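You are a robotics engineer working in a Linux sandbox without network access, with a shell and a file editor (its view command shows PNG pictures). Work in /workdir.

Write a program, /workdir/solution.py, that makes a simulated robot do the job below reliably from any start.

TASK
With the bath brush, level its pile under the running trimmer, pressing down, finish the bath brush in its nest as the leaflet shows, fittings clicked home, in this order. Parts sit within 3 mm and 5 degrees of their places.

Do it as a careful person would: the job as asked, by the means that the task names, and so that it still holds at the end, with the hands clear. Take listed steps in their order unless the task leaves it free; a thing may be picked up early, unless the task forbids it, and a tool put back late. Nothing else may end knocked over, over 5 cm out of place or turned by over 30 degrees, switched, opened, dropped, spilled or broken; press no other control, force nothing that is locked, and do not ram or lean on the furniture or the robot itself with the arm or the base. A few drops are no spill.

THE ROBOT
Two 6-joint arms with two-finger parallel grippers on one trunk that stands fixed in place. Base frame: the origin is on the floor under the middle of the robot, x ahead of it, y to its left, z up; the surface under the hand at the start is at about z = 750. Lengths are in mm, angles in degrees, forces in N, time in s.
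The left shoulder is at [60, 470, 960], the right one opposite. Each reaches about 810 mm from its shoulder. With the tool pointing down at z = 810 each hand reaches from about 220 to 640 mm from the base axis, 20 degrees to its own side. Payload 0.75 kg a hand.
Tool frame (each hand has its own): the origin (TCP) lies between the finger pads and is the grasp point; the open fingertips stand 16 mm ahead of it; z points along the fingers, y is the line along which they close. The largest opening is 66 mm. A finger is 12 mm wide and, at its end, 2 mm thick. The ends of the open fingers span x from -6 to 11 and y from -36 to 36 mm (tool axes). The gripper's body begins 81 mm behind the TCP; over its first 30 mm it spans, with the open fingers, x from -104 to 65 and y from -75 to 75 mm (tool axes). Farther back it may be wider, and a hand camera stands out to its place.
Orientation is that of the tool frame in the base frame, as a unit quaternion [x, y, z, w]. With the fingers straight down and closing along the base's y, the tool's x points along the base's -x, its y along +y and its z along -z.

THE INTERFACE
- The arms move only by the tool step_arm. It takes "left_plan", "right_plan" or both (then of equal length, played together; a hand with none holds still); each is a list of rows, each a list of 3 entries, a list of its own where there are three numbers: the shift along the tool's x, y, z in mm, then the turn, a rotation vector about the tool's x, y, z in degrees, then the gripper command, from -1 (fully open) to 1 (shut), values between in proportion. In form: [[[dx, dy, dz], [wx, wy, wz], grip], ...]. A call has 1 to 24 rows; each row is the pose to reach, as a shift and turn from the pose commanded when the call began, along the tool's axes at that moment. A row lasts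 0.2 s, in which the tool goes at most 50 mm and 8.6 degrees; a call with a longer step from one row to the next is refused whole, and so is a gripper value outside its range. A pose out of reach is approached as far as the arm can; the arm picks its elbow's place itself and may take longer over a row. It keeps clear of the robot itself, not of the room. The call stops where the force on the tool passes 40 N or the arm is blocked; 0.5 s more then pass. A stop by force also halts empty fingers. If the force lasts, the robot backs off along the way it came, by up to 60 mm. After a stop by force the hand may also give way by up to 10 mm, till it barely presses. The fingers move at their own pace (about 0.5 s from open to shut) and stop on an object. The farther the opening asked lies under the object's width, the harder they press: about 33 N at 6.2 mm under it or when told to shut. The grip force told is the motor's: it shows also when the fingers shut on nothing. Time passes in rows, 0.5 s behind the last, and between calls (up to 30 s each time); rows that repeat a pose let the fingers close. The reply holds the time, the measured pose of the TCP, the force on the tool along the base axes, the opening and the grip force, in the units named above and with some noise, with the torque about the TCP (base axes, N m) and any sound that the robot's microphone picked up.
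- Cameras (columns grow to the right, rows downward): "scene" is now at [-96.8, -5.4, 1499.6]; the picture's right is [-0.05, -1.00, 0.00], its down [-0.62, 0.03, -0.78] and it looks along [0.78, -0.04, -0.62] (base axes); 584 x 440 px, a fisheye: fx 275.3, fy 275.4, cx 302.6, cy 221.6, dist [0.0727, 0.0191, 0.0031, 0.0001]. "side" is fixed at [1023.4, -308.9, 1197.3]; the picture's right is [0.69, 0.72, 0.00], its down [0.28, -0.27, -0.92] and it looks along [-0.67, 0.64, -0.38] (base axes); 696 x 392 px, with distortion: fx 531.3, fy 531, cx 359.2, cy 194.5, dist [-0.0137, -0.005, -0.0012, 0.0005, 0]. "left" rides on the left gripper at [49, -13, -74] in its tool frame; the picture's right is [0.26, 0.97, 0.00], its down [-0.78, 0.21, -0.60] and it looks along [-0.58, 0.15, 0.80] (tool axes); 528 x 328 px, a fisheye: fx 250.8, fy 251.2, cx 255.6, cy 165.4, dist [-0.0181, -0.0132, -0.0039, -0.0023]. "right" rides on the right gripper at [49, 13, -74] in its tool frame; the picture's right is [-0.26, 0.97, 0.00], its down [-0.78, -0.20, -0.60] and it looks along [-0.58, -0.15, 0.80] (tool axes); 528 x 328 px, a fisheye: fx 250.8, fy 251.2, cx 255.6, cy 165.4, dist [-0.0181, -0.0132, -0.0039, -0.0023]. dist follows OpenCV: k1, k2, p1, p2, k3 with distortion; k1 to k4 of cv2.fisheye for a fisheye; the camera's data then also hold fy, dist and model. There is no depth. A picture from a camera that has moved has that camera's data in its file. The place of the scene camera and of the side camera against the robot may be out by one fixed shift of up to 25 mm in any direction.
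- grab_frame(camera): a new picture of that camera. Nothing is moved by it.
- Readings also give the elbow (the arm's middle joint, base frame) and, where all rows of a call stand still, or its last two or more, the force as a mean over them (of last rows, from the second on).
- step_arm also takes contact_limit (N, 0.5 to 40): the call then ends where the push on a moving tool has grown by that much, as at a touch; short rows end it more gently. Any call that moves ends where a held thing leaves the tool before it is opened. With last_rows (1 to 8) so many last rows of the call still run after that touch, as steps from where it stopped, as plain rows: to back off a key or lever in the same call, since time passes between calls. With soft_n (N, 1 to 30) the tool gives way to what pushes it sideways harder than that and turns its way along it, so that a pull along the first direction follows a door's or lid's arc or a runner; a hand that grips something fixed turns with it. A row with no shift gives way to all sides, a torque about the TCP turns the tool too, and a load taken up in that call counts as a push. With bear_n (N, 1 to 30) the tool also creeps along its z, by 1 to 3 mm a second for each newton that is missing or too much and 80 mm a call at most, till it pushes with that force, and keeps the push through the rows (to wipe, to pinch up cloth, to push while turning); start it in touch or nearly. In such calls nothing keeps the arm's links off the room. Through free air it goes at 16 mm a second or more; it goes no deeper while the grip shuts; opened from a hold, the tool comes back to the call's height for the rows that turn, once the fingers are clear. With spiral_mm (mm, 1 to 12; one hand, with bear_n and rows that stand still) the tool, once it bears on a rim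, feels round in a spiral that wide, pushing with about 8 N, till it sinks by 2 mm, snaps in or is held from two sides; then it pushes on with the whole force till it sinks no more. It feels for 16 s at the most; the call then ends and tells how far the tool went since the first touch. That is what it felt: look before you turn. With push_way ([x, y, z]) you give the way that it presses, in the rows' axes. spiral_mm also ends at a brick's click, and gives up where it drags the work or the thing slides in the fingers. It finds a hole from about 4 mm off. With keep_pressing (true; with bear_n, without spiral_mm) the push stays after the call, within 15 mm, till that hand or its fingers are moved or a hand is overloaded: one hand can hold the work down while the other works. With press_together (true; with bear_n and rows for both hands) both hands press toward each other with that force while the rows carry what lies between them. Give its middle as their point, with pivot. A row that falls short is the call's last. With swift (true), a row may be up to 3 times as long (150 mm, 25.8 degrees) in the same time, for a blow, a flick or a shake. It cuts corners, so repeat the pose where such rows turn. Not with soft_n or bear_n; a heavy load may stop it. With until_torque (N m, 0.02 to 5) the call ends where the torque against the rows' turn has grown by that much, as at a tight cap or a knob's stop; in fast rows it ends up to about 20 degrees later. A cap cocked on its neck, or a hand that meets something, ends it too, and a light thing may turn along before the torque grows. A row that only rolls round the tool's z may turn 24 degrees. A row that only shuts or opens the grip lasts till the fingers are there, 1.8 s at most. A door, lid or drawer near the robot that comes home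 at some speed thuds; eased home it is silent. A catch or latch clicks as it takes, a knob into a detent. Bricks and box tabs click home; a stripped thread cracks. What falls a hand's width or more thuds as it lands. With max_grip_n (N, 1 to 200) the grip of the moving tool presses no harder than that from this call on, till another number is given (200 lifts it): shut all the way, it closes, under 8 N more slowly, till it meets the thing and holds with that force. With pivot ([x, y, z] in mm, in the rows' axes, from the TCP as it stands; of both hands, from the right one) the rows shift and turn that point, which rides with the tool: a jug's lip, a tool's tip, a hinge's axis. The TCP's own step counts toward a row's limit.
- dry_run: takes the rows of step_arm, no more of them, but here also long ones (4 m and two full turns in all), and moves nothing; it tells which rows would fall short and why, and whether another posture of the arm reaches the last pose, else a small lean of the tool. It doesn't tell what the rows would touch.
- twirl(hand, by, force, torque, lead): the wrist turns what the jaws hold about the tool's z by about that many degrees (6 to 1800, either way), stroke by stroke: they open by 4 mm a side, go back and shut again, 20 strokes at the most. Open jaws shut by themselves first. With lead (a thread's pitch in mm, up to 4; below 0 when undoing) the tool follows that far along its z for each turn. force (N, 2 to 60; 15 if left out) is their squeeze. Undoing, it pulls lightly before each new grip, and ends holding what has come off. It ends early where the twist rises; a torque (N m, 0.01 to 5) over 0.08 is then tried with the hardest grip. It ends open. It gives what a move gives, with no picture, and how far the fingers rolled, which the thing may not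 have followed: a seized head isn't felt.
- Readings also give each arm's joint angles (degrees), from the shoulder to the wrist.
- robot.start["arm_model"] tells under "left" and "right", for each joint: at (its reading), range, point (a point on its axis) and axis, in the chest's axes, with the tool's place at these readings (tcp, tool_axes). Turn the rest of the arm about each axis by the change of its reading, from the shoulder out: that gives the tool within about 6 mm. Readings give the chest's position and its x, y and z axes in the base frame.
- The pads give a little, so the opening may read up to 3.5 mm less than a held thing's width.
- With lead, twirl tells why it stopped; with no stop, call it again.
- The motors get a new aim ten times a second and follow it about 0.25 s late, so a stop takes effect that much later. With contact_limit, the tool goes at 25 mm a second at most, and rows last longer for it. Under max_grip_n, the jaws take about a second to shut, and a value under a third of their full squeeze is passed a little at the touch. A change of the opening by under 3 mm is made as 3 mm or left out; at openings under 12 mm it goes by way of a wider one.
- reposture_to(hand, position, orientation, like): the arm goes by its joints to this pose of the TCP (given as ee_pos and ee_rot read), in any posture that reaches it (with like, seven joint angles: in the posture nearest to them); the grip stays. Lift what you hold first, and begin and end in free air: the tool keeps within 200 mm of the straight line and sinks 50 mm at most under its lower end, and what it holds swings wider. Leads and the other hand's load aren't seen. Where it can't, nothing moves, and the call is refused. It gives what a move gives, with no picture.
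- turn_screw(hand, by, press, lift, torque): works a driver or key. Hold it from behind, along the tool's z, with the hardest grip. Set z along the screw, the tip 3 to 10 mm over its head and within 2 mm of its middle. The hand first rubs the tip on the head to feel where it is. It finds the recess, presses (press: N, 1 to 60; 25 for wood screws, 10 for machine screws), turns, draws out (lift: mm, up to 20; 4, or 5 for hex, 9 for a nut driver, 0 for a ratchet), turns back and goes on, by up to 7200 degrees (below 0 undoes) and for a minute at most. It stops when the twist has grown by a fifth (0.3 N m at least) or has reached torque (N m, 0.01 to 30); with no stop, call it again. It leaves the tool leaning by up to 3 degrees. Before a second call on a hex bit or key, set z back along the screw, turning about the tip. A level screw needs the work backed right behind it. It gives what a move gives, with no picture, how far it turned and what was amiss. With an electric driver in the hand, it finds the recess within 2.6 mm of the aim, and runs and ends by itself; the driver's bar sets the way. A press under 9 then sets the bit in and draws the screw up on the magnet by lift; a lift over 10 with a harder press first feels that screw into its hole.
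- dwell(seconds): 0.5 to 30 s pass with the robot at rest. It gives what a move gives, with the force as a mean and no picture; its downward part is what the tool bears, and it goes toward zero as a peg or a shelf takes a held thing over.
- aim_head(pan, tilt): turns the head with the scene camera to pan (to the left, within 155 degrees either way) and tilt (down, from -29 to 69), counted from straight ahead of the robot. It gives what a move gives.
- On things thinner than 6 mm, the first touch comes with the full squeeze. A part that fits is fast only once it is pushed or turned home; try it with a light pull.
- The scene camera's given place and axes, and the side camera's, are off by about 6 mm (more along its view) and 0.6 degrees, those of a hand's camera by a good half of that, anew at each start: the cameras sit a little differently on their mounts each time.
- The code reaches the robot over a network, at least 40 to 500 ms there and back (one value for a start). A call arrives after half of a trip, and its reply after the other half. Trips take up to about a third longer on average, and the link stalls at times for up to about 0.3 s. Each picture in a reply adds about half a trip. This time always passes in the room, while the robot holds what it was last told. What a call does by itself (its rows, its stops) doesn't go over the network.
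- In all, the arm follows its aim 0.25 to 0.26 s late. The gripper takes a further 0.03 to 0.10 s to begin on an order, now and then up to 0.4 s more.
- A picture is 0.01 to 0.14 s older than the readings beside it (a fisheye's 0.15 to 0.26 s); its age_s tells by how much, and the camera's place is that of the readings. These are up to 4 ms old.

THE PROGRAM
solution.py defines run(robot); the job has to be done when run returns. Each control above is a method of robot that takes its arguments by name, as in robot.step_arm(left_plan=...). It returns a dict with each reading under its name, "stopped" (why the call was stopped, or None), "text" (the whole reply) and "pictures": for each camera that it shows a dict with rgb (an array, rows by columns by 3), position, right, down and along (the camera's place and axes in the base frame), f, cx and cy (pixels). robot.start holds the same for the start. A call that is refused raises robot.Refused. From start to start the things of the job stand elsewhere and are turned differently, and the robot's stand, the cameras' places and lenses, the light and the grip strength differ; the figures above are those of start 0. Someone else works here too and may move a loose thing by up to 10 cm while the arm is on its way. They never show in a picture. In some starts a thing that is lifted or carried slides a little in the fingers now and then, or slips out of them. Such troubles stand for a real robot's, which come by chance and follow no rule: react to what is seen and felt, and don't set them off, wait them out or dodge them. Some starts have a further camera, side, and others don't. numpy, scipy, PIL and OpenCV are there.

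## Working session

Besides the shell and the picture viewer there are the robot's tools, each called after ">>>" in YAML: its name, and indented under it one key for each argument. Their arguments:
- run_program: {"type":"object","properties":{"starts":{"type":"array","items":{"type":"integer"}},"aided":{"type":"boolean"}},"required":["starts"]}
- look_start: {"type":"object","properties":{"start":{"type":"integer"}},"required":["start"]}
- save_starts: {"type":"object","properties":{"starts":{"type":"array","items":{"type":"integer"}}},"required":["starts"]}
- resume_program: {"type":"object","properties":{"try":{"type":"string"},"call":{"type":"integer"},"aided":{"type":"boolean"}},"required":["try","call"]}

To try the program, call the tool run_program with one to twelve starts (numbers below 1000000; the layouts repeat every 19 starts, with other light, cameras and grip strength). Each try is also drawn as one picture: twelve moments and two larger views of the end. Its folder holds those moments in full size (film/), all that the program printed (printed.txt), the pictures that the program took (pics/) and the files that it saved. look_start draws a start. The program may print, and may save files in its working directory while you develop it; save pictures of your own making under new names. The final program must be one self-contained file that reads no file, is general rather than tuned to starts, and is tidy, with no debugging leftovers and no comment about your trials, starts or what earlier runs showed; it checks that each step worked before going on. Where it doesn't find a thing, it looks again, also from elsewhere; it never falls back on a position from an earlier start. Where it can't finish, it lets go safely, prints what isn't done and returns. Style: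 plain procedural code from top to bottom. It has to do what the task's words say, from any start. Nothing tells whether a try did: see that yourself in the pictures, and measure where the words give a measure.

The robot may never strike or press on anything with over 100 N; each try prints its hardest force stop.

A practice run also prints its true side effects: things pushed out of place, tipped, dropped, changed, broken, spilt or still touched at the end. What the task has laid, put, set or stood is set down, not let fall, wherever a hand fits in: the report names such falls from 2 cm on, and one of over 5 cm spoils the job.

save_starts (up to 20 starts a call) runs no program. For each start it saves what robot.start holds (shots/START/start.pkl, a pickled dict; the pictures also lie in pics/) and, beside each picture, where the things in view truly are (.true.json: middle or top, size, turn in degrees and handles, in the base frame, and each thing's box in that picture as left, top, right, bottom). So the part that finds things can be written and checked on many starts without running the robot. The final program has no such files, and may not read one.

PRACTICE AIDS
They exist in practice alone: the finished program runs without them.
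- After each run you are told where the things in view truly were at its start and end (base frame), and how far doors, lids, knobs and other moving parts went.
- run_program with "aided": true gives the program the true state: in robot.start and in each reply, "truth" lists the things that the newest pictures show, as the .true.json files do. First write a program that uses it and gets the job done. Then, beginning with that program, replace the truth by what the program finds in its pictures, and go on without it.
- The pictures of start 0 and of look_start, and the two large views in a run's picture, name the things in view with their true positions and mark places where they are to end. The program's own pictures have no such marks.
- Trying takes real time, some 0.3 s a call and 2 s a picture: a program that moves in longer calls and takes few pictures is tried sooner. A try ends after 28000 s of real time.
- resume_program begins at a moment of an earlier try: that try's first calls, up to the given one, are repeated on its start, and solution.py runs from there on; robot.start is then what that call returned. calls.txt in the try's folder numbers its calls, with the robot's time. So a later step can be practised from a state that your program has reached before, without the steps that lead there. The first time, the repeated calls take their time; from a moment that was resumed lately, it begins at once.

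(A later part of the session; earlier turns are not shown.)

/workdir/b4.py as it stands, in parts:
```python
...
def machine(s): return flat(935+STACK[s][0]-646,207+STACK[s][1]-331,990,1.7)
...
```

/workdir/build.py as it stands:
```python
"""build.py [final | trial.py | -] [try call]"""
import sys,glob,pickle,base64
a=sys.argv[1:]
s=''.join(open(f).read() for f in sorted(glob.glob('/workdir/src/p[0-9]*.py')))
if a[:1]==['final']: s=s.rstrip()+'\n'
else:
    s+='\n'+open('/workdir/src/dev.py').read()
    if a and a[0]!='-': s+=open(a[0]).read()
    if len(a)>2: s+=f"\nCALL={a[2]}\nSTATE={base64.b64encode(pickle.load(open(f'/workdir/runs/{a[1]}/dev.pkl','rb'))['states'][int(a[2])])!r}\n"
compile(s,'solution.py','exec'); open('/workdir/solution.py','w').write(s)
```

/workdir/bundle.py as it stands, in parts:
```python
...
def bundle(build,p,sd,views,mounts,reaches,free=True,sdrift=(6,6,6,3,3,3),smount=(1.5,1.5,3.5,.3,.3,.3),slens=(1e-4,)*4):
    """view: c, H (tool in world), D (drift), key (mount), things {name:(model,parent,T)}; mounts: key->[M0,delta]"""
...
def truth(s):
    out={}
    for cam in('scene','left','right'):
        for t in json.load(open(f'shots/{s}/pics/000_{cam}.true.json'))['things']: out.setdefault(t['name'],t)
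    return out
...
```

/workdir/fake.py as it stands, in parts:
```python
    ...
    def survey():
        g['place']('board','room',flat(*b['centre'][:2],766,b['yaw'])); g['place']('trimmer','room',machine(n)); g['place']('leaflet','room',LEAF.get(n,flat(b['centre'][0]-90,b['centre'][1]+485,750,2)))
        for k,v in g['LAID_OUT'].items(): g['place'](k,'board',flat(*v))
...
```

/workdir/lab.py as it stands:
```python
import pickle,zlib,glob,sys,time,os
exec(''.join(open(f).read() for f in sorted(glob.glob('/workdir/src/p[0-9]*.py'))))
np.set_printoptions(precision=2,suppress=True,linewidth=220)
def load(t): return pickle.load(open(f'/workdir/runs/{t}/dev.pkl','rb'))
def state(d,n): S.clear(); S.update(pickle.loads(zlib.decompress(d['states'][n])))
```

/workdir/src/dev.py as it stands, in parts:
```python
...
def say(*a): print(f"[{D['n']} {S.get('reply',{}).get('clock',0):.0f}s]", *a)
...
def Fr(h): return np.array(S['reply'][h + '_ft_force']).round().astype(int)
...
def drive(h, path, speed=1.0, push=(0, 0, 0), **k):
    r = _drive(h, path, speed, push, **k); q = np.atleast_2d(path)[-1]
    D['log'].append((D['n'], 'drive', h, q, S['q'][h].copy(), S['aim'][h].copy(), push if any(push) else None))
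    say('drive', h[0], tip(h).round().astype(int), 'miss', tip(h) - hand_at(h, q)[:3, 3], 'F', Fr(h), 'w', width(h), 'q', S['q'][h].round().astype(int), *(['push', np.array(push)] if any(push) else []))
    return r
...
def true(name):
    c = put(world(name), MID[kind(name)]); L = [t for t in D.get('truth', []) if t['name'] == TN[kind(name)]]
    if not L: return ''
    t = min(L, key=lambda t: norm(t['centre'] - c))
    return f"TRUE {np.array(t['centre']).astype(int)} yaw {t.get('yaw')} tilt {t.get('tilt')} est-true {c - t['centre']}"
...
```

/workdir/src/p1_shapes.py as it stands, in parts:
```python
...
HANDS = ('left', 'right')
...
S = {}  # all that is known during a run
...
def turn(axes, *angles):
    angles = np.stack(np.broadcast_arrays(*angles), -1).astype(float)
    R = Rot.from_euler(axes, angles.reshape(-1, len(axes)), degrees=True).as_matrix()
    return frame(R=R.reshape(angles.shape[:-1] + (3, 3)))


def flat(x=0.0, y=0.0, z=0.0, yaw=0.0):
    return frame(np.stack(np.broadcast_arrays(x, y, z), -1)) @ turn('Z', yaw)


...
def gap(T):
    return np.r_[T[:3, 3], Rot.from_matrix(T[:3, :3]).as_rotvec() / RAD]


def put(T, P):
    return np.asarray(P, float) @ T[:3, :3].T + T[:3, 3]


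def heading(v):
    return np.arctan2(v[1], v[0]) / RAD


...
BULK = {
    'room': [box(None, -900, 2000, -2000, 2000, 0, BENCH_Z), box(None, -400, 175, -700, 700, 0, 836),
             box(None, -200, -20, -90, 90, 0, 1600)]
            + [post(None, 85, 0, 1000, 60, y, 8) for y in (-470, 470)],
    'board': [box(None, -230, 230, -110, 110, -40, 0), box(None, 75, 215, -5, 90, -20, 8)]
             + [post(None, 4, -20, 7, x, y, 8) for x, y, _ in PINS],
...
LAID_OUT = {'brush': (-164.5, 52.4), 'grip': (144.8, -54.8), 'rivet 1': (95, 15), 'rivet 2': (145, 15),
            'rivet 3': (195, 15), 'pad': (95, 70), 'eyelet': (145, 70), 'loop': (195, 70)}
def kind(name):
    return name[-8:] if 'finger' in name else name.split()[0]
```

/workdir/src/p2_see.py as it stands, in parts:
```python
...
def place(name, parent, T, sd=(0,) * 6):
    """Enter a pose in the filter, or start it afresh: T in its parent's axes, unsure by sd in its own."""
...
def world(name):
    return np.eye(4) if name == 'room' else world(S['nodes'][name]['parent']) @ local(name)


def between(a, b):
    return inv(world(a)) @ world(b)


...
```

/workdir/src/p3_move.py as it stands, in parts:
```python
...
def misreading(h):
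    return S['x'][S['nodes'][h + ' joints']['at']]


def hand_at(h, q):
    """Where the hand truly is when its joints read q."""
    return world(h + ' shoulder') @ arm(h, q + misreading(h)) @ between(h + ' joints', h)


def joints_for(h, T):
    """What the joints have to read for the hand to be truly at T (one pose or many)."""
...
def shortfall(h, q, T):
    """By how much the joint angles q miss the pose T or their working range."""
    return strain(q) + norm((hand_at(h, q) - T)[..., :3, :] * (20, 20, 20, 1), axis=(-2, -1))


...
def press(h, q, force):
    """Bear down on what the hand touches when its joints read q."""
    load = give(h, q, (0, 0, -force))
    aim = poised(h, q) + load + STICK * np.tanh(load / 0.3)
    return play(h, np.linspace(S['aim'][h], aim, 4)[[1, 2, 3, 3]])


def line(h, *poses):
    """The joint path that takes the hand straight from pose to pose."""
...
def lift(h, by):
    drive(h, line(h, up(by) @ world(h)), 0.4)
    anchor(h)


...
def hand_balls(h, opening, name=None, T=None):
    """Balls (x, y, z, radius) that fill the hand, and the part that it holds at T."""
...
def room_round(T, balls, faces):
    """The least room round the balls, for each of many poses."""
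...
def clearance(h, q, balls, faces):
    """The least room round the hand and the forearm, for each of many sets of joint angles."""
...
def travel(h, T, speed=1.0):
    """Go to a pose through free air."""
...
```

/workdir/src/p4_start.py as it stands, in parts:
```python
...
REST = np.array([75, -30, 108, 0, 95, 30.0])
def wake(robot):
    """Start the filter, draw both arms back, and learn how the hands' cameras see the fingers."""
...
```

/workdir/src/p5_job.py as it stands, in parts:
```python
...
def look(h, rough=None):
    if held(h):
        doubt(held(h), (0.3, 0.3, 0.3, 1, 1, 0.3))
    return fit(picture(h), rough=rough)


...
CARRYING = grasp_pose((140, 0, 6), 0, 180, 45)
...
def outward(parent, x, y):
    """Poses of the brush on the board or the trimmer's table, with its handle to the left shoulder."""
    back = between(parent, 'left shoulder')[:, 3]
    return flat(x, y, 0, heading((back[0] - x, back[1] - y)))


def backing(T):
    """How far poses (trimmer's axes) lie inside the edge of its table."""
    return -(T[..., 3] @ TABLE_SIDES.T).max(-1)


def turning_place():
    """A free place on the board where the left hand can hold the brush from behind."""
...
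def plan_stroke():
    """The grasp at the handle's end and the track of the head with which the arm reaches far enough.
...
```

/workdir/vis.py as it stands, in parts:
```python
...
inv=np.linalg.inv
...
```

```bash
cd /workdir && cat > off1.py <<'EOF'
exec(open('lab.py').read())
from b4 import machine
import bundle
class R:
    def __init__(s,n): s.start=pickle.load(open(f'shots/{n}/start.pkl','rb'))
    def __getattr__(s,k): return lambda **kw: s.start
_seek=seek; L={}
def seek(pic,name,*a,**k):
    t=time.time(); r=_seek(pic,name,*a,**k); print('  ',name,round(r,2),gap(world(name))[[0,1,5]].round() if name in S['nodes'] else None,end=''); return r
for n in range(19):
    wake(R(n)); b=bundle.truth(n)['work board']; print(n,b['centre'][:2],b['yaw'],machine(n)[:2,3].round(),end='')
    try: survey(); L[n]=flat(*b['centre'][:2],766,b['yaw'])@between('board','leaflet')
    except Trouble as e: print(e)
    print()
pickle.dump(L,open('keep/leaf.pkl','wb'))
EOF
python off1.py
cat > setup_lay.py <<'EOF'
exec(open('/workdir/lab.py').read())
from b4 import machine
import bundle
LEAF=pickle.load(open('/workdir/keep/leaf.pkl','rb'))
def layout(n):
    class R:
        start=pickle.load(open(f'/workdir/shots/{n}/start.pkl','rb'))
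        def __getattr__(s,k): raise KeyError
    try: wake(R())
    except KeyError: pass
    b=bundle.truth(n)['work board']
    place('board','room',flat(*b['centre'][:2],766,b['yaw'])); place('trimmer','room',machine(n)); place('leaflet','room',LEAF.get(n,flat(b['centre'][0]-90,b['centre'][1]+485,750,2)))
    for k,v in LAID_OUT.items(): place(k,'board',flat(*v))
    for h in HANDS: S['q'][h]=REST.copy()
def culprit(h,T,opening,without='brush'):
    q=joints_for(h,T); balls=hand_balls(h,opening); out=[]
    for name in ['room']+S['shown']:
        if name==without or 'finger' in name: continue
        for i,part in enumerate(BULK[kind(name)]):
            f=np.float32([np.resize(part['planes'],(10,4))@inv(world(name))]).transpose(1,0,2)
            c=[room_round(hand_at(h,q)[None],b[None],f)[0] for b in balls]; j=int(np.argmin(c)); fa=clearance(h,q[None],np.array([[0,0,0,-999.]]),f)[0]
            out.append((round(float(min(c[j],fa))),name,i,'forearm' if fa<c[j] else tuple(int(v) for v in balls[j][:3])))
    return q.round(),round(float(shortfall(h,q,T)),1),sorted(out,key=lambda o:o[0])[:3]
EOF
python - <<'EOF'
exec(open('/workdir/setup_lay.py').read())
for n in(15,17,5):
    layout(n); seat=turning_place(); print(n,gap(seat),culprit('left',world('board')@seat@CARRYING,56))
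    G,tr,seat=plan_stroke()
    for p in tr: print('  ',p,culprit('left',world('trimmer')@outward('trimmer',*p)@G,34),backing(outward('trimmer',*p)@G).round())
    print(culprit('left',world('trimmer')@seat@CARRYING,34))
EOF
```

```text
0 [414.0, 163.0] -89.0 [935. 207.]   board 0.8 [407. 180. -89.]   trimmer 0.77 [923. 223.   2.]   leaflet 0.66 [316. 667.  -1.]
1 [323.0, 70.0] -89.0 [835. 107.]   board 0.6 [337.  72. -89.]   trimmer 0.55 [854. 112.   2.]   leaflet 0.67 [240. 563.   2.]
2 [363.0, 40.0] -91.0 [885.  57.]   board 0.71 [351.  46. -92.]   trimmer 0.39 [ 501. -115.   -2.]   board 0.72 [351.  47. -92.]   trimmer 0.34 [504. -19.  -7.]   board 0.72 [351.  46. -92.]   trimmer 0.36 [ 494. -112.   -2.]   board 0.72 [348.  47. -92.]   trimmer 0.38 [ 494. -111.   -3.]the board or the trimmer is not to be seen

3 [352.0, 76.0] -89.0 [885. 107.]   board 0.71 [348.  91. -90.]   trimmer 0.29 [490. -61.  -4.]   board 0.72 [349.  91. -90.]   trimmer 0.31 [330. -69.  -4.]   board 0.69 [348.  91. -90.]   trimmer 0.29 [492. -57.  -5.]   board 0.67 [347.  91. -90.]   trimmer 0.31 [330. -71.  -4.]the board or the trimmer is not to be seen

4 [362.0, 100.0] -86.0 [885. 107.]   board 0.73 [364. 100. -86.]   trimmer 0.32 [463. 112.  -6.]   board 0.73 [364. 100. -86.]   trimmer 0.31 [341. -89.  -4.]   board 0.73 [364. 100. -86.]   trimmer 0.33 [465. 119.  -4.]   board 0.74 [364. 100. -86.]   trimmer 0.31 [341. -90.  -4.]the board or the trimmer is not to be seen

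5 [397.0, -58.0] -89.0 [935.   7.]   board 0.75 [406. -69. -89.]   trimmer 0.55 [951.  -1.   2.]   leaflet 0.75 [310. 448.   6.]
6 [394.0, 68.0] -89.0 [935. 107.]   board 0.42 [414. 136.  90.]   board 0.44 [409.  79.  90.]   board 0.37 [410. 199.  91.]   board 0.43 [412. 140.  90.]the board or the trimmer is not to be seen

7 [398.0, 27.0] -92.0 [935.  57.]   board 0.74 [405.  16. -92.]   trimmer 0.56 [944.  45.   2.]   leaflet 0.94 [310. 504.   1.]
8 [354.0, 45.0] -88.0 [885. 107.]   board 0.4 [361.  46. -92.]   board 0.23 [360.  38. -98.]   board 0.24 [368.  44. -97.]   board 0.2 [356.  41.  83.]the board or the trimmer is not to be seen

9 [318.0, 139.0] -91.0 [835. 157.]   board 0.62 [349. 135. -91.]   trimmer 0.3 [376. -64.  -5.]   board 0.62 [349. 135. -91.]   trimmer 0.3 [377. -68.  -5.]   board 0.63 [349. 135. -91.]   trimmer 0.3 [377. -69.  -5.]   board 0.63 [349. 135. -91.]   trimmer 0.3 [378. -69.  -5.]the board or the trimmer is not to be seen

10 [394.0, 13.0] -89.0 [935.  57.]   board 0.76 [406.  21. -90.]   trimmer 0.32 [ 534. -110.   -7.]   board 0.76 [406.  21. -90.]   trimmer 0.33 [ 532. -117.   -7.]   board 0.76 [406.  21. -90.]   trimmer 0.32 [ 533. -111.   -8.]   board 0.76 [406.  21. -90.]   trimmer 0.33 [537. -52.  -2.]the board or the trimmer is not to be seen

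11 [404.0, 98.0] -93.0 [935. 157.]   board 0.6 [416. 111. -94.]   trimmer 0.32 [503. 108.  -4.]   board 0.59 [416. 111. -94.]   trimmer 0.31 [504. 106.  -4.]   board 0.6 [416. 111. -94.]   trimmer 0.31 [535. -32.  -1.]   board 0.59 [416. 111. -94.]   trimmer 0.32 [375. -44.  -4.]the board or the trimmer is not to be seen

12 [346.0, 32.0] -91.0 [885. 107.]   board 0.28 [349.  29.  83.]   board 0.29 [322. -38.  85.]   board 0.21 [1039. -397.  164.]   board 0.41 [345.  35. -95.]the board or the trimmer is not to be seen

13 [315.0, 139.0] -91.0 [835. 157.]   board 0.53 [328. 140. -91.]   trimmer 0.3 [480. -35.  -0.]   board 0.54 [328. 140. -91.]   trimmer 0.28 [482. -33.  -0.]   board 0.54 [325. 138. -91.]   trimmer 0.32 [482. 104.  -2.]   board 0.53 [328. 140. -91.]   trimmer 0.29 [479. -37.  -1.]the board or the trimmer is not to be seen

14 [366.0, -29.0] -88.0 [885.  57.]   board 0.76 [375. -29. -89.]   trimmer 0.59 [899.  55.   1.]   leaflet 0.69 [304. 483.   4.]
15 [315.0, 112.0] 89.0 [835. 157.]   board 0.49 [345. 106.  92.]   trimmer 0.34 [355. 289.  -1.]   board 0.48 [346. 106.  92.]   trimmer 0.35 [353. 283.  -1.]   board 0.46 [345. 106.  92.]   trimmer 0.37 [351. 283.  -1.]   board 0.58 [330. 105.  90.]   trimmer 0.34 [346. 332.  -2.]the board or the trimmer is not to be seen

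16 [356.0, 80.0] -92.0 [885. 107.]   board 0.77 [368.  65. -93.]   trimmer 0.61 [895.  89.   1.]   leaflet 0.61 [250. 562.   0.]
17 [344.0, -54.0] 90.0 [885.   7.]   board 0.77 [347. -34.  90.]   trimmer 0.65 [889.  23.   2.]   leaflet 0.93 [251. 481.  -1.]
18 [399.0, 159.0] -90.0 [935. 157.]   board 0.71 [389. 151. -90.]   trimmer 0.72 [919. 152.   2.]   leaflet 0.73 [289. 623.   0.]
15 [-164.     32.      0.      0.      0.     23.89] (array([ 67.,  24., 136.,  -0., -25.,   0.]), 0.0, [(-24, 'room', 1, (11, -43, -70)), (3, 'board', 0, (2, 29, -3)), (19, 'room', 0, (2, 29, -3))])
   [-60. -20.] (array([ 25.,  21., 106.,  -0., -26.,   0.]), 0.0, [(4, 'trimmer', 0, (4, -20, -13)), (16, 'trimmer', 6, (44, -13, -88)), (39, 'leaflet', 0, 'forearm')]) -1.0
   [-43. -10.] (array([ 24.,  22., 103.,  -0., -25.,   0.]), 0.0, [(4, 'trimmer', 0, (5, -24, -25)), (16, 'trimmer', 6, (44, -13, -88)), (37, 'trimmer', 3, (-8, 23, -25))]) 4.0
   [-26.   0.] (array([ 23.,  24., 100.,   0., -24.,  -0.]), 0.0, [(3, 'trimmer', 0, (5, -24, -25)), (16, 'trimmer', 6, (44, -13, -88)), (26, 'trimmer', 3, (-8, 23, -25))]) 9.0
   [-9. 16.] (array([ 21.,  25.,  98.,   0., -23.,  -0.]), 0.0, [(3, 'trimmer', 0, (5, -24, -25)), (16, 'trimmer', 6, (44, -13, -88)), (18, 'trimmer', 3, (-11, 26, -39))]) 11.0
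   [ 8. 22.] (array([ 20.,  28.,  94.,   0., -21.,  -0.]), 0.0, [(3, 'trimmer', 0, (6, -28, -39)), (11, 'trimmer', 3, (-15, 30, -56)), (16, 'trimmer', 6, (44, -13, -88))]) 18.0
   [25. 42.] (array([ 19.,  29.,  91.,  -0., -20.,   0.]), 0.0, [(3, 'trimmer', 0, (6, -28, -39)), (8, 'trimmer', 3, (-17, 32, -70)), (11, 'trimmer', 2, (-5, 20, -13))]) 17.0
   [42. 38.] (array([ 19.,  32.,  86.,  -0., -18.,   0.]), 0.0, [(0, 'trimmer', 0, (8, -32, -56)), (2, 'trimmer', 2, (-8, 23, -25)), (2, 'trimmer', 3, (-17, 32, -70))]) 31.0
(array([25., 14., 93.,  0., 28., -0.]), 0.0, [(37, 'trimmer', 0, (-2, -18, -3)), (53, 'leaflet', 0, 'forearm'), (59, 'trimmer', 6, (2, 18, -3))])
17 [-140.     48.      0.      0.      0.     19.57] (array([ 70.,  38., 104.,  -0.,  -7.,   0.]), 0.0, [(-7, 'room', 1, (-2, -43, -87)), (3, 'board', 0, (2, 29, -3)), (15, 'pad', 0, (11, 43, -70))])
   [-60. -30.] (array([ 33.,  40.,  71.,  -0., -11.,   0.]), 0.0, [(5, 'trimmer', 0, (2, -18, -3)), (7, 'leaflet', 0, 'forearm'), (16, 'trimmer', 6, (44, -13, -88))]) -7.0
   [-43. -12.] (array([ 31.,  41.,  70.,  -0., -11.,   0.]), 0.0, [(0, 'leaflet', 0, 'forearm'), (5, 'trimmer', 0, (2, -18, -3)), (16, 'trimmer', 6, (44, -13, -88))]) -8.0
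   [-26. -12.] (array([31., 44., 64.,  0., -8., -0.]), 0.0, [(4, 'trimmer', 0, (4, -20, -13)), (5, 'leaflet', 0, 'forearm'), (16, 'trimmer', 6, (44, -13, -88))]) 4.0
   [-9. -2.] (array([30., 46., 60.,  0., -6., -0.]), 0.0, [(1, 'leaflet', 0, 'forearm'), (3, 'trimmer', 0, (5, -24, -25)), (12, 'trimmer', 3, (-15, 30, -56))]) 9.0
   [ 8. 18.] (array([28., 47., 58., -0., -5.,  0.]), 0.0, [(-1, 'leaflet', 0, 'forearm'), (4, 'trimmer', 0, (5, -24, -25)), (8, 'trimmer', 3, (-17, 32, -70))]) 6.0
   [25. 16.] (array([28., 52., 50., -0., -1.,  0.]), 0.0, [(1, 'leaflet', 0, 'forearm'), (2, 'trimmer', 3, (-17, 32, -70)), (3, 'trimmer', 0, (6, -28, -39))]) 20.0
   [42. 28.] (array([27., 54., 44.,  0.,  2., -0.]), 0.0, [(-4, 'leaflet', 0, 'forearm'), (0, 'trimmer', 2, (-8, 23, -25)), (2, 'trimmer', 3, (-17, 32, -70))]) 17.0
(array([33., 40., 51., -0., 44.,  0.]), 0.0, [(24, 'leaflet', 0, 'forearm'), (41, 'trimmer', 0, (-2, -18, -3)), (59, 'trimmer', 6, (2, 18, -3))])
5 [  20.     48.      0.     -0.     -0.   -145.84] (array([ 55.,  34., 113.,   0., -12.,  -0.]), 0.0, [(3, 'board', 0, (2, 29, -3)), (4, 'board', 5, (4, 31, -13)), (8, 'board', 2, (44, -13, -88))])
   [-60. -28.] (array([31., 50., 53., -0., -3., -0.]), 0.0, [(5, 'trimmer', 0, (2, -18, -3)), (15, 'leaflet', 0, 'forearm'), (16, 'trimmer', 6, (44, -13, -88))]) -7.0
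   [-43. -18.] (array([30., 52., 48., -0., -0.,  0.]), 0.0, [(5, 'trimmer', 0, (2, -18, -3)), (13, 'leaflet', 0, 'forearm'), (16, 'trimmer', 6, (44, -13, -88))]) -2.0
   [-26.  -4.] (array([29., 55., 44.,  0.,  2., -0.]), 0.0, [(4, 'trimmer', 0, (4, -20, -13)), (9, 'leaflet', 0, 'forearm'), (16, 'trimmer', 6, (44, -13, -88))]) -0.0
   [-9. 22.] (array([27., 55., 42., -0.,  2.,  0.]), 0.0, [(0, 'leaflet', 0, 'forearm'), (5, 'trimmer', 0, (2, -18, -3)), (16, 'trimmer', 6, (44, -13, -88))]) -7.0
   [ 8. 14.] (array([27., 65., 23.,  0., 12., -0.]), 0.0, [(-10, 'leaflet', 0, 'forearm'), (3, 'trimmer', 0, (5, -24, -25)), (9, 'trimmer', 3, (-15, 30, -56))]) 11.0
   [25. 48.] (array([25., 64., 25., -0., 11.,  0.]), 0.0, [(-8, 'leaflet', 0, 'forearm'), (2, 'trimmer', 3, (-17, 32, -70)), (4, 'trimmer', 0, (4, -20, -13))]) -1.0
   [42. 48.] (array([24., 67., 19.,  0., 14., -0.]), 15.3, [(-16, 'leaflet', 0, 'forearm'), (3, 'trimmer', 0, (4, -20, -13)), (4, 'trimmer', 3, (-17, 32, -70))]) 4.0
(array([31., 57., 19.,  0., 59., -0.]), 7.4, [(32, 'leaflet', 0, 'forearm'), (45, 'trimmer', 0, (-2, -18, -3)), (58, 'trimmer', 6, (2, 18, -3))])
```

```bash
cd /workdir && cat > x3.py <<'EOF'
def trial(robot):
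    wake(robot); survey()
    for h in HANDS: say(h,S['x'][S['nodes'][h+' camera']['at']])
    P=lambda: put(world('board'),(40,-10,0)); h='left' if P()[1]>0 else 'right'
    T=lambda dz: flat(*P()+(0,0,dz),heading(P()-world(h+' shoulder')[:3,3]))@turn('Y',180)
    S['grip'][h]=0.3; travel(h,T(55)); look(h,'board'); drive(h,line(h,T(8)),.5,learn=.4); look(h)
    drive(h,line(h,T(0)),.1,(0,0,-4)); say('TOUCH',between('board',h)[:3,3]); q=S['q'][h]; press(h,q,8); say('TOUCH8',between('board',h)[:3,3],Fr(h)); look(h); say('TOUCHL',between('board',h)[:3,3])
    say('MIS',h,misreading(h),S['x'][S['nodes'][h+' flange']['at']],true('board'))
    lift(h,20)
EOF
python build.py x3.py
```

```text
(no output)
```

>>> run_program:
  starts: [2,3,4,5,6,8,10,11,12,13,15,17]
  aided: true

```text
start 2: the program ran to its end; ended at 23 s after 16 calls; force stops 0; side effects: none; picture: runs/016_start2/film.png
truly, at the start (base frame, mm): bath brush middle [417.0, 127.0, 789.0], turned -91.0 degrees; work board middle [363.0, 40.0, 762.0], turned -91.0 degrees; wooden grip middle [304.0, -104.0, 771.0], turned -91.0 degrees; brass rivet middle [375.0, -55.0, 780.0], turned -91.0 degrees; brass rivet middle [374.0, -105.0, 780.0], turned -91.0 degrees; brass rivet middle [373.0, -155.0, 780.0], turned -91.0 degrees; red thumb pad middle [430.0, -57.0, 776.0], turned -91.0 degrees; steel eyelet middle [429.0, -106.0, 777.0], turned -91.0 degrees; white hanging loop middle [428.0, -157.0, 784.0], turned -91.0 degrees; rough brush middle [596.0, 181.0, 911.0], turned 60.0 degrees; rough brush middle [594.0, 180.0, 865.0], turned 10.0 degrees; rough brush middle [592.0, 179.0, 819.0], turned -40.0 degrees; rough brush middle [575.0, 57.0, 773.0], turned 8.0 degrees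; rough brush middle [589.0, 178.0, 773.0], turned -90.0 degrees; fibre wad middle [543.0, -63.0, 754.0]; fibre wad middle [581.0, -22.0, 755.0]
truly, at the end (base frame, mm): bath brush middle [417.0, 127.0, 789.0], turned -91.0 degrees; work board middle [363.0, 40.0, 762.0], turned -91.0 degrees; wooden grip middle [304.0, -104.0, 771.0], turned -91.0 degrees; brass rivet middle [375.0, -55.0, 780.0], turned -91.0 degrees; brass rivet middle [374.0, -105.0, 780.0], turned -91.0 degrees; brass rivet middle [373.0, -155.0, 780.0], turned -91.0 degrees; red thumb pad middle [430.0, -57.0, 776.0], turned -91.0 degrees; steel eyelet middle [429.0, -107.0, 777.0], turned -91.0 degrees; white hanging loop middle [428.0, -157.0, 784.0], turned -91.0 degrees; fibre wad middle [543.0, -63.0, 754.0]; fibre wad middle [533.0, -112.0, 754.0]; rough brush middle [575.0, 57.0, 773.0], turned 8.0 degrees; fibre wad middle [581.0, -22.0, 755.0]; matted fibre clump middle [580.0, -83.0, 761.0], turned -90.0 degrees; matted fibre clump middle [581.0, -139.0, 757.0], turned -90.0 degrees; matted fibre clump middle [601.0, -91.0, 763.0], turned -90.0 degrees

start 3: the program ran to its end; ended at 23 s after 18 calls; force stops 0; side effects: none; picture: runs/016_start3/film.png
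truly, at the start (base frame, mm): bath brush middle [403.0, 164.0, 789.0], turned -89.0 degrees; work board middle [352.0, 76.0, 762.0], turned -89.0 degrees; wooden grip middle [300.0, -70.0, 771.0], turned -89.0 degrees; brass rivet middle [369.0, -19.0, 780.0], turned -89.0 degrees; brass rivet middle [370.0, -69.0, 780.0], turned -89.0 degrees; brass rivet middle [371.0, -119.0, 780.0], turned -89.0 degrees; red thumb pad middle [424.0, -18.0, 776.0], turned -89.0 degrees; steel eyelet middle [425.0, -68.0, 777.0], turned -89.0 degrees; white hanging loop middle [426.0, -119.0, 784.0], turned -89.0 degrees; rough brush middle [596.0, 231.0, 911.0], turned 60.0 degrees; rough brush middle [594.0, 230.0, 865.0], turned 10.0 degrees; rough brush middle [592.0, 229.0, 819.0], turned -40.0 degrees; rough brush middle [563.0, 106.0, 773.0], turned 2.0 degrees; fibre wad middle [533.0, -62.0, 754.0]; rough brush middle [589.0, 228.0, 773.0], turned -90.0 degrees; fibre wad middle [593.0, -136.0, 756.0]
truly, at the end (base frame, mm): bath brush middle [403.0, 164.0, 789.0], turned -89.0 degrees; work board middle [352.0, 76.0, 762.0], turned -89.0 degrees; wooden grip middle [300.0, -70.0, 771.0], turned -89.0 degrees; brass rivet middle [369.0, -19.0, 780.0], turned -89.0 degrees; brass rivet middle [370.0, -69.0, 780.0], turned -89.0 degrees; brass rivet middle [371.0, -119.0, 780.0], turned -89.0 degrees; red thumb pad middle [424.0, -18.0, 776.0], turned -89.0 degrees; steel eyelet middle [425.0, -68.0, 777.0], turned -89.0 degrees; white hanging loop middle [426.0, -119.0, 784.0], turned -89.0 degrees; fibre wad middle [543.0, -13.0, 754.0]; fibre wad middle [533.0, -62.0, 754.0]; rough brush middle [563.0, 106.0, 773.0], turned 2.0 degrees; fibre wad middle [581.0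, 28.0, 755.0]; matted fibre clump middle [580.0, -33.0, 761.0], turned -90.0 degrees; matted fibre clump middle [581.0, -89.0, 757.0], turned -90.0 degrees; matted fibre clump middle [601.0, -41.0, 763.0], turned -90.0 degrees

start 4: the program ran to its end; ended at 23 s after 20 calls; force stops 0; side effects: none; picture: runs/016_start4/film.png
truly, at the start (base frame, mm): bath brush middle [407.0, 192.0, 789.0], turned -86.0 degrees; work board middle [362.0, 100.0, 762.0], turned -86.0 degrees; wooden grip middle [317.0, -48.0, 771.0], turned -86.0 degrees; brass rivet middle [383.0, 7.0, 780.0], turned -86.0 degrees; brass rivet middle [387.0, -43.0, 780.0], turned -86.0 degrees; brass rivet middle [391.0, -93.0, 780.0], turned -86.0 degrees; red thumb pad middle [438.0, 11.0, 776.0], turned -86.0 degrees; steel eyelet middle [442.0, -39.0, 777.0], turned -86.0 degrees; white hanging loop middle [446.0, -89.0, 784.0], turned -86.0 degrees; rough brush middle [596.0, 231.0, 911.0], turned 60.0 degrees; rough brush middle [594.0, 230.0, 865.0], turned 10.0 degrees; rough brush middle [592.0, 229.0, 819.0], turned -40.0 degrees; rough brush middle [550.0, 110.0, 773.0], turned 1.0 degrees; fibre wad middle [533.0, -62.0, 754.0]; rough brush middle [589.0, 228.0, 773.0], turned -90.0 degrees; fibre wad middle [543.0, -13.0, 754.0]
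truly, at the end (base frame, mm): bath brush middle [407.0, 192.0, 789.0], turned -86.0 degrees; work board middle [362.0, 100.0, 762.0], turned -86.0 degrees; wooden grip middle [317.0, -48.0, 771.0], turned -86.0 degrees; brass rivet middle [383.0, 7.0, 780.0], turned -86.0 degrees; brass rivet middle [387.0, -43.0, 780.0], turned -86.0 degrees; brass rivet middle [391.0, -93.0, 780.0], turned -86.0 degrees; red thumb pad middle [438.0, 11.0, 776.0], turned -86.0 degrees; steel eyelet middle [442.0, -39.0, 777.0], turned -86.0 degrees; white hanging loop middle [446.0, -89.0, 784.0], turned -86.0 degrees; fibre wad middle [543.0, -13.0, 754.0]; rough brush middle [550.0, 110.0, 773.0], turned 1.0 degrees; fibre wad middle [533.0, -62.0, 754.0]; fibre wad middle [581.0, 28.0, 755.0]; matted fibre clump middle [580.0, -33.0, 761.0], turned -90.0 degrees; matted fibre clump middle [581.0, -89.0, 757.0], turned -90.0 degrees; matted fibre clump middle [601.0, -41.0, 763.0], turned -90.0 degrees

start 5: the program ran to its end; ended at 21 s after 16 calls; force stops 0; side effects: none; picture: runs/016_start5/film.png
truly, at the start (base frame, mm): bath brush middle [447.0, 31.0, 789.0], turned -89.0 degrees; work board middle [397.0, -58.0, 762.0], turned -89.0 degrees; wooden grip middle [345.0, -204.0, 771.0], turned -89.0 degrees; brass rivet middle [414.0, -153.0, 780.0], turned -89.0 degrees; brass rivet middle [415.0, -203.0, 780.0], turned -89.0 degrees; brass rivet middle [416.0, -253.0, 780.0], turned -89.0 degrees; red thumb pad middle [469.0, -151.0, 776.0], turned -89.0 degrees; steel eyelet middle [470.0, -201.0, 777.0], turned -89.0 degrees; white hanging loop middle [471.0, -252.0, 784.0], turned -89.0 degrees; rough brush middle [646.0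, 131.0, 911.0], turned 60.0 degrees; rough brush middle [644.0, 130.0, 865.0], turned 10.0 degrees; rough brush middle [642.0, 129.0, 819.0], turned -40.0 degrees; rough brush middle [602.0, 8.0, 773.0], turned 2.0 degrees; rough brush middle [639.0, 128.0, 773.0], turned -90.0 degrees; trimmed brush middle [637.0, 316.0, 869.0], turned 21.0 degrees; fibre wad middle [593.0, -113.0, 754.0]
truly, at the end (base frame, mm): bath brush middle [447.0, 31.0, 789.0], turned -89.0 degrees; work board middle [397.0, -58.0, 762.0], turned -89.0 degrees; wooden grip middle [345.0, -204.0, 771.0], turned -89.0 degrees; brass rivet middle [414.0, -153.0, 780.0], turned -89.0 degrees; brass rivet middle [415.0, -202.0, 780.0], turned -89.0 degrees; brass rivet middle [416.0, -252.0, 780.0], turned -89.0 degrees; red thumb pad middle [469.0, -151.0, 776.0], turned -89.0 degrees; steel eyelet middle [470.0, -201.0, 777.0], turned -89.0 degrees; white hanging loop middle [471.0, -252.0, 784.0], turned -89.0 degrees; fibre wad middle [583.0, -162.0, 754.0]; fibre wad middle [593.0, -113.0, 754.0]; rough brush middle [602.0, 8.0, 773.0], turned 2.0 degrees; matted fibre clump middle [630.0, -133.0, 761.0], turned -90.0 degrees; fibre wad middle [631.0, -72.0, 755.0]; matted fibre clump middle [631.0, -189.0, 757.0], turned -90.0 degrees; matted fibre clump middle [651.0, -141.0, 763.0], turned -90.0 degrees

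start 6: the program ran to its end; ended at 24 s after 16 calls; force stops 0; side effects: none; picture: runs/016_start6/film.png
truly, at the start (base frame, mm): bath brush middle [445.0, 157.0, 789.0], turned -89.0 degrees; work board middle [394.0, 68.0, 762.0], turned -89.0 degrees; wooden grip middle [341.0, -77.0, 771.0], turned -89.0 degrees; brass rivet middle [410.0, -26.0, 780.0], turned -89.0 degrees; brass rivet middle [411.0, -76.0, 780.0], turned -89.0 degrees; brass rivet middle [411.0, -126.0, 780.0], turned -89.0 degrees; red thumb pad middle [465.0, -26.0, 776.0], turned -89.0 degrees; steel eyelet middle [466.0, -76.0, 777.0], turned -89.0 degrees; white hanging loop middle [466.0, -126.0, 784.0], turned -89.0 degrees; rough brush middle [646.0, 231.0, 911.0], turned 60.0 degrees; fibre wad middle [583.0, -62.0, 754.0]; rough brush middle [644.0, 230.0, 865.0], turned 10.0 degrees; rough brush middle [598.0, 105.0, 773.0], turned 0.0 degrees; fibre wad middle [593.0, -13.0, 754.0]; rough brush middle [642.0, 229.0, 819.0], turned -40.0 degrees; matted fibre clump middle [631.0, -89.0, 757.0], turned -90.0 degrees
truly, at the end (base frame, mm): bath brush middle [445.0, 157.0, 789.0], turned -89.0 degrees; work board middle [394.0, 68.0, 762.0], turned -89.0 degrees; wooden grip middle [341.0, -77.0, 771.0], turned -89.0 degrees; brass rivet middle [410.0, -26.0, 780.0], turned -89.0 degrees; brass rivet middle [411.0, -76.0, 780.0], turned -89.0 degrees; brass rivet middle [411.0, -126.0, 780.0], turned -89.0 degrees; red thumb pad middle [465.0, -26.0, 776.0], turned -89.0 degrees; steel eyelet middle [466.0, -76.0, 777.0], turned -89.0 degrees; white hanging loop middle [466.0, -126.0, 784.0], turned -89.0 degrees; fibre wad middle [593.0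, -13.0, 754.0]; fibre wad middle [583.0, -62.0, 754.0]; rough brush middle [598.0, 105.0, 773.0], turned 0.0 degrees; fibre wad middle [631.0, 28.0, 755.0]; matted fibre clump middle [630.0, -33.0, 761.0], turned -90.0 degrees; matted fibre clump middle [631.0, -89.0, 757.0], turned -90.0 degrees; matted fibre clump middle [651.0, -41.0, 763.0], turned -90.0 degrees

start 8: the program ran to its end; ended at 22 s after 17 calls; force stops 0; side effects: none; picture: runs/016_start8/film.png
truly, at the start (base frame, mm): bath brush middle [402.0, 135.0, 789.0], turned -88.0 degrees; work board middle [354.0, 45.0, 762.0], turned -88.0 degrees; wooden grip middle [304.0, -102.0, 771.0], turned -88.0 degrees; brass rivet middle [372.0, -50.0, 780.0], turned -88.0 degrees; brass rivet middle [374.0, -100.0, 780.0], turned -88.0 degrees; brass rivet middle [376.0, -150.0, 780.0], turned -88.0 degrees; red thumb pad middle [427.0, -48.0, 776.0], turned -88.0 degrees; steel eyelet middle [429.0, -98.0, 777.0], turned -88.0 degrees; white hanging loop middle [431.0, -148.0, 784.0], turned -88.0 degrees; rough brush middle [596.0, 231.0, 911.0], turned 60.0 degrees; rough brush middle [594.0, 230.0, 865.0], turned 10.0 degrees; rough brush middle [592.0, 229.0, 819.0], turned -40.0 degrees; rough brush middle [571.0, 104.0, 773.0], turned 1.0 degrees; fibre wad middle [543.0, -13.0, 754.0]; fibre wad middle [533.0, -62.0, 754.0]; rough brush middle [589.0, 228.0, 773.0], turned -90.0 degrees
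truly, at the end (base frame, mm): bath brush middle [402.0, 135.0, 789.0], turned -88.0 degrees; work board middle [354.0, 45.0, 762.0], turned -88.0 degrees; wooden grip middle [305.0, -102.0, 771.0], turned -88.0 degrees; brass rivet middle [373.0, -50.0, 780.0], turned -88.0 degrees; brass rivet middle [374.0, -100.0, 780.0], turned -88.0 degrees; brass rivet middle [376.0, -150.0, 780.0], turned -88.0 degrees; red thumb pad middle [427.0, -48.0, 776.0], turned -88.0 degrees; steel eyelet middle [429.0, -98.0, 777.0], turned -88.0 degrees; white hanging loop middle [431.0, -148.0, 784.0], turned -88.0 degrees; fibre wad middle [533.0, -62.0, 754.0]; fibre wad middle [543.0, -13.0, 754.0]; matted fibre clump middle [580.0, -33.0, 761.0], turned -90.0 degrees; rough brush middle [571.0, 104.0, 773.0], turned 1.0 degrees; matted fibre clump middle [581.0, -89.0, 757.0], turned -90.0 degrees; matted fibre clump middle [601.0, -41.0, 763.0], turned -90.0 degrees; matted fibre clump middle [614.0, 4.0, 767.0], turned -90.0 degrees

start 10: the program ran to its end; ended at 21 s after 16 calls; force stops 0; side effects: none; picture: runs/016_start10/film.png
truly, at the start (base frame, mm): bath brush middle [444.0, 102.0, 789.0], turned -89.0 degrees; work board middle [394.0, 13.0, 762.0], turned -89.0 degrees; wooden grip middle [340.0, -133.0, 771.0], turned -89.0 degrees; brass rivet middle [410.0, -82.0, 780.0], turned -89.0 degrees; brass rivet middle [410.0, -132.0, 780.0], turned -89.0 degrees; brass rivet middle [411.0, -182.0, 780.0], turned -89.0 degrees; red thumb pad middle [465.0, -81.0, 776.0], turned -89.0 degrees; steel eyelet middle [465.0, -131.0, 777.0], turned -89.0 degrees; white hanging loop middle [466.0, -181.0, 784.0], turned -89.0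 degrees; rough brush middle [646.0, 181.0, 911.0], turned 60.0 degrees; rough brush middle [644.0, 180.0, 865.0], turned 10.0 degrees; rough brush middle [610.0, 56.0, 773.0], turned -11.0 degrees; rough brush middle [642.0, 179.0, 819.0], turned -40.0 degrees; fibre wad middle [583.0, -112.0, 754.0]; rough brush middle [639.0, 178.0, 773.0], turned -90.0 degrees; fibre wad middle [593.0, -63.0, 754.0]
truly, at the end (base frame, mm): bath brush middle [444.0, 102.0, 789.0], turned -89.0 degrees; work board middle [394.0, 13.0, 762.0], turned -89.0 degrees; wooden grip middle [341.0, -133.0, 771.0], turned -89.0 degrees; brass rivet middle [410.0, -82.0, 780.0], turned -89.0 degrees; brass rivet middle [411.0, -132.0, 780.0], turned -89.0 degrees; brass rivet middle [411.0, -182.0, 780.0], turned -89.0 degrees; red thumb pad middle [465.0, -81.0, 776.0], turned -89.0 degrees; steel eyelet middle [466.0, -131.0, 777.0], turned -89.0 degrees; white hanging loop middle [466.0, -181.0, 784.0], turned -89.0 degrees; fibre wad middle [593.0, -63.0, 754.0]; fibre wad middle [583.0, -112.0, 754.0]; rough brush middle [610.0, 56.0, 773.0], turned -11.0 degrees; fibre wad middle [631.0, -22.0, 755.0]; matted fibre clump middle [630.0, -83.0, 761.0], turned -90.0 degrees; matted fibre clump middle [631.0, -139.0, 757.0], turned -90.0 degrees; matted fibre clump middle [651.0, -91.0, 763.0], turned -90.0 degrees

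start 11: the program ran to its end; ended at 21 s after 16 calls; force stops 0; side effects: none; picture: runs/016_start11/film.png
truly, at the start (base frame, mm): bath brush middle [460.0, 183.0, 789.0], turned -93.0 degrees; work board middle [404.0, 98.0, 762.0], turned -93.0 degrees; wooden grip middle [341.0, -44.0, 771.0], turned -93.0 degrees; brass rivet middle [414.0, 2.0, 780.0], turned -93.0 degrees; brass rivet middle [411.0, -48.0, 780.0], turned -93.0 degrees; brass rivet middle [408.0, -98.0, 780.0], turned -93.0 degrees; red thumb pad middle [469.0, -1.0, 776.0], turned -93.0 degrees; steel eyelet middle [466.0, -51.0, 777.0], turned -93.0 degrees; white hanging loop middle [463.0, -101.0, 784.0], turned -93.0 degrees; rough brush middle [646.0, 281.0, 911.0], turned 60.0 degrees; rough brush middle [644.0, 280.0, 865.0], turned 10.0 degrees; rough brush middle [642.0, 279.0, 819.0], turned -40.0 degrees; rough brush middle [585.0, 158.0, 773.0], turned -3.0 degrees; rough brush middle [639.0, 278.0, 773.0], turned -90.0 degrees; trimmed brush middle [637.0, 466.0, 869.0], turned 21.0 degrees; trimmed brush middle [636.0, 465.0, 835.0], turned -16.0 degrees
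truly, at the end (base frame, mm): bath brush middle [460.0, 183.0, 789.0], turned -93.0 degrees; work board middle [404.0, 98.0, 762.0], turned -93.0 degrees; wooden grip middle [341.0, -44.0, 771.0], turned -93.0 degrees; brass rivet middle [414.0, 2.0, 780.0], turned -93.0 degrees; brass rivet middle [411.0, -48.0, 780.0], turned -93.0 degrees; brass rivet middle [408.0, -98.0, 780.0], turned -93.0 degrees; red thumb pad middle [469.0, -1.0, 776.0], turned -93.0 degrees; steel eyelet middle [466.0, -51.0, 777.0], turned -93.0 degrees; white hanging loop middle [463.0, -101.0, 784.0], turned -93.0 degrees; fibre wad middle [593.0, 37.0, 754.0]; fibre wad middle [583.0, -12.0, 754.0]; rough brush middle [585.0, 158.0, 773.0], turned -3.0 degrees; matted fibre clump middle [630.0, 17.0, 761.0], turned -90.0 degrees; fibre wad middle [631.0, 78.0, 755.0]; matted fibre clump middle [631.0, -39.0, 757.0], turned -90.0 degrees; matted fibre clump middle [651.0, 9.0, 763.0], turned -90.0 degrees

start 12: the program ran to its end; ended at 30 s after 19 calls; force stops 0; side effects: none; picture: runs/016_start12/film.png
truly, at the start (base frame, mm): bath brush middle [399.0, 119.0, 789.0], turned -91.0 degrees; work board middle [346.0, 32.0, 762.0], turned -91.0 degrees; wooden grip middle [288.0, -112.0, 771.0], turned -91.0 degrees; brass rivet middle [359.0, -63.0, 780.0], turned -91.0 degrees; brass rivet middle [358.0, -113.0, 780.0], turned -91.0 degrees; brass rivet middle [357.0, -163.0, 780.0], turned -91.0 degrees; red thumb pad middle [414.0, -64.0, 776.0], turned -91.0 degrees; steel eyelet middle [413.0, -114.0, 777.0], turned -91.0 degrees; white hanging loop middle [412.0, -164.0, 784.0], turned -91.0 degrees; rough brush middle [596.0, 231.0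, 911.0], turned 60.0 degrees; rough brush middle [547.0, 104.0, 773.0], turned -5.0 degrees; rough brush middle [594.0, 230.0, 865.0], turned 10.0 degrees; rough brush middle [592.0, 229.0, 819.0], turned -40.0 degrees; fibre wad middle [543.0, -13.0, 754.0]; fibre wad middle [533.0, -62.0, 754.0]; fibre wad middle [581.0, 28.0, 755.0]
truly, at the end (base frame, mm): bath brush middle [399.0, 119.0, 789.0], turned -91.0 degrees; work board middle [346.0, 32.0, 762.0], turned -91.0 degrees; wooden grip middle [288.0, -112.0, 771.0], turned -91.0 degrees; brass rivet middle [359.0, -63.0, 780.0], turned -91.0 degrees; brass rivet middle [358.0, -113.0, 780.0], turned -91.0 degrees; brass rivet middle [357.0, -163.0, 780.0], turned -91.0 degrees; red thumb pad middle [414.0, -64.0, 776.0], turned -91.0 degrees; steel eyelet middle [413.0, -114.0, 777.0], turned -91.0 degrees; white hanging loop middle [412.0, -164.0, 784.0], turned -91.0 degrees; fibre wad middle [533.0, -62.0, 754.0]; fibre wad middle [543.0, -13.0, 754.0]; rough brush middle [547.0, 104.0, 773.0], turned -5.0 degrees; matted fibre clump middle [580.0, -33.0, 761.0], turned -90.0 degrees; fibre wad middle [581.0, 28.0, 755.0]; matted fibre clump middle [581.0, -89.0, 757.0], turned -90.0 degrees; matted fibre clump middle [601.0, -41.0, 763.0], turned -90.0 degrees

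start 13: the program ran to its end; ended at 25 s after 16 calls; force stops 0; side effects: none; picture: runs/016_start13/film.png
truly, at the start (base frame, mm): bath brush middle [368.0, 226.0, 789.0], turned -91.0 degrees; work board middle [315.0, 139.0, 762.0], turned -91.0 degrees; wooden grip middle [257.0, -5.0, 771.0], turned -91.0 degrees; brass rivet middle [328.0, 44.0, 780.0], turned -91.0 degrees; brass rivet middle [327.0, -6.0, 780.0], turned -91.0 degrees; brass rivet middle [326.0, -56.0, 780.0], turned -91.0 degrees; red thumb pad middle [383.0, 43.0, 776.0], turned -91.0 degrees; steel eyelet middle [382.0, -7.0, 777.0], turned -91.0 degrees; white hanging loop middle [381.0, -58.0, 784.0], turned -91.0 degrees; rough brush middle [546.0, 281.0, 911.0], turned 60.0 degrees; rough brush middle [544.0, 280.0, 865.0], turned 10.0 degrees; rough brush middle [542.0, 279.0, 819.0], turned -40.0 degrees; fibre wad middle [483.0, -12.0, 754.0]; rough brush middle [510.0, 156.0, 773.0], turned -1.0 degrees; matted fibre clump middle [531.0, -39.0, 757.0], turned -90.0 degrees; fibre wad middle [493.0, 37.0, 754.0]
truly, at the end (base frame, mm): bath brush middle [368.0, 226.0, 789.0], turned -91.0 degrees; work board middle [315.0, 139.0, 762.0], turned -91.0 degrees; wooden grip middle [257.0, -5.0, 771.0], turned -91.0 degrees; brass rivet middle [328.0, 44.0, 780.0], turned -91.0 degrees; brass rivet middle [327.0, -6.0, 780.0], turned -91.0 degrees; brass rivet middle [326.0, -56.0, 780.0], turned -91.0 degrees; red thumb pad middle [383.0, 43.0, 776.0], turned -91.0 degrees; steel eyelet middle [382.0, -7.0, 777.0], turned -91.0 degrees; white hanging loop middle [381.0, -58.0, 784.0], turned -91.0 degrees; fibre wad middle [493.0, 37.0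, 754.0]; fibre wad middle [483.0, -12.0, 754.0]; rough brush middle [510.0, 156.0, 773.0], turned -1.0 degrees; fibre wad middle [531.0, 78.0, 755.0]; matted fibre clump middle [530.0, 17.0, 761.0], turned -90.0 degrees; matted fibre clump middle [531.0, -39.0, 757.0], turned -90.0 degrees; matted fibre clump middle [551.0, 9.0, 763.0], turned -90.0 degrees

start 15: the program ran to its end; ended at 25 s after 16 calls; force stops 0; side effects: none; picture: runs/016_start15/film.png
truly, at the start (base frame, mm): bath brush middle [262.0, 25.0, 789.0], turned 89.0 degrees; work board middle [315.0, 112.0, 762.0], turned 89.0 degrees; wooden grip middle [372.0, 257.0, 771.0], turned 89.0 degrees; brass rivet middle [301.0, 207.0, 780.0], turned 89.0 degrees; brass rivet middle [302.0, 257.0, 780.0], turned 89.0 degrees; brass rivet middle [302.0, 307.0, 780.0], turned 89.0 degrees; red thumb pad middle [246.0, 208.0, 776.0], turned 89.0 degrees; steel eyelet middle [247.0, 258.0, 777.0], turned 89.0 degrees; white hanging loop middle [247.0, 308.0, 784.0], turned 89.0 degrees; fibre wad middle [483.0, -12.0, 754.0]; fibre wad middle [493.0, 37.0, 754.0]; matted fibre clump middle [530.0, 17.0, 761.0], turned -90.0 degrees; matted fibre clump middle [531.0, -39.0, 757.0], turned -90.0 degrees; rough brush middle [498.0, 151.0, 773.0], turned -2.0 degrees; fibre wad middle [531.0, 78.0, 755.0]; matted fibre clump middle [551.0, 9.0, 763.0], turned -90.0 degrees
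truly, at the end (base frame, mm): bath brush middle [262.0, 25.0, 789.0], turned 89.0 degrees; work board middle [315.0, 112.0, 762.0], turned 89.0 degrees; wooden grip middle [372.0, 257.0, 771.0], turned 89.0 degrees; brass rivet middle [301.0, 207.0, 780.0], turned 89.0 degrees; brass rivet middle [302.0, 257.0, 780.0], turned 89.0 degrees; brass rivet middle [302.0, 307.0, 780.0], turned 89.0 degrees; red thumb pad middle [246.0, 208.0, 776.0], turned 89.0 degrees; steel eyelet middle [247.0, 258.0, 777.0], turned 89.0 degrees; white hanging loop middle [247.0, 308.0, 784.0], turned 89.0 degrees; rough brush middle [498.0, 151.0, 773.0], turned -2.0 degrees; fibre wad middle [493.0, 37.0, 754.0]; fibre wad middle [531.0, 78.0, 755.0]; fibre wad middle [483.0, -12.0, 754.0]; matted fibre clump middle [530.0, 17.0, 761.0], turned -90.0 degrees; rough brush middle [539.0, 278.0, 773.0], turned -90.0 degrees; rough brush middle [542.0, 279.0, 819.0], turned -40.0 degrees

start 17: the program ran to its end; ended at 21 s after 16 calls; force stops 0; side effects: none; picture: runs/016_start17/film.png
truly, at the start (base frame, mm): bath brush middle [292.0, -142.0, 789.0], turned 90.0 degrees; work board middle [344.0, -54.0, 762.0], turned 90.0 degrees; wooden grip middle [399.0, 91.0, 771.0], turned 90.0 degrees; brass rivet middle [329.0, 41.0, 780.0], turned 90.0 degrees; brass rivet middle [329.0, 91.0, 780.0], turned 90.0 degrees; brass rivet middle [330.0, 141.0, 780.0], turned 90.0 degrees; red thumb pad middle [274.0, 42.0, 776.0], turned 90.0 degrees; steel eyelet middle [274.0, 92.0, 777.0], turned 90.0 degrees; white hanging loop middle [275.0, 142.0, 784.0], turned 90.0 degrees; rough brush middle [596.0, 131.0, 911.0], turned 60.0 degrees; rough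 brush middle [594.0, 130.0, 865.0], turned 10.0 degrees; rough brush middle [592.0, 129.0, 819.0], turned -40.0 degrees; fibre wad middle [533.0, -162.0, 754.0]; fibre wad middle [543.0, -113.0, 754.0]; trimmed brush middle [587.0, 316.0, 869.0], turned 21.0 degrees; rough brush middle [589.0, 128.0, 773.0], turned -90.0 degrees
truly, at the end (base frame, mm): bath brush middle [292.0, -142.0, 789.0], turned 90.0 degrees; work board middle [344.0, -54.0, 762.0], turned 90.0 degrees; wooden grip middle [399.0, 91.0, 771.0], turned 90.0 degrees; brass rivet middle [329.0, 41.0, 780.0], turned 90.0 degrees; brass rivet middle [329.0, 91.0, 780.0], turned 90.0 degrees; brass rivet middle [330.0, 141.0, 780.0], turned 90.0 degrees; red thumb pad middle [274.0, 42.0, 776.0], turned 90.0 degrees; steel eyelet middle [275.0, 92.0, 777.0], turned 90.0 degrees; white hanging loop middle [275.0, 142.0, 784.0], turned 90.0 degrees; fibre wad middle [543.0, -113.0, 754.0]; rough brush middle [575.0, 4.0, 773.0], turned 1.0 degrees; fibre wad middle [533.0, -162.0, 754.0]; fibre wad middle [581.0, -72.0, 755.0]; matted fibre clump middle [580.0, -133.0, 761.0], turned -90.0 degrees; rough brush middle [589.0, 128.0, 773.0], turned -90.0 degrees; rough brush middle [592.0, 129.0, 819.0], turned -40.0 degrees
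```

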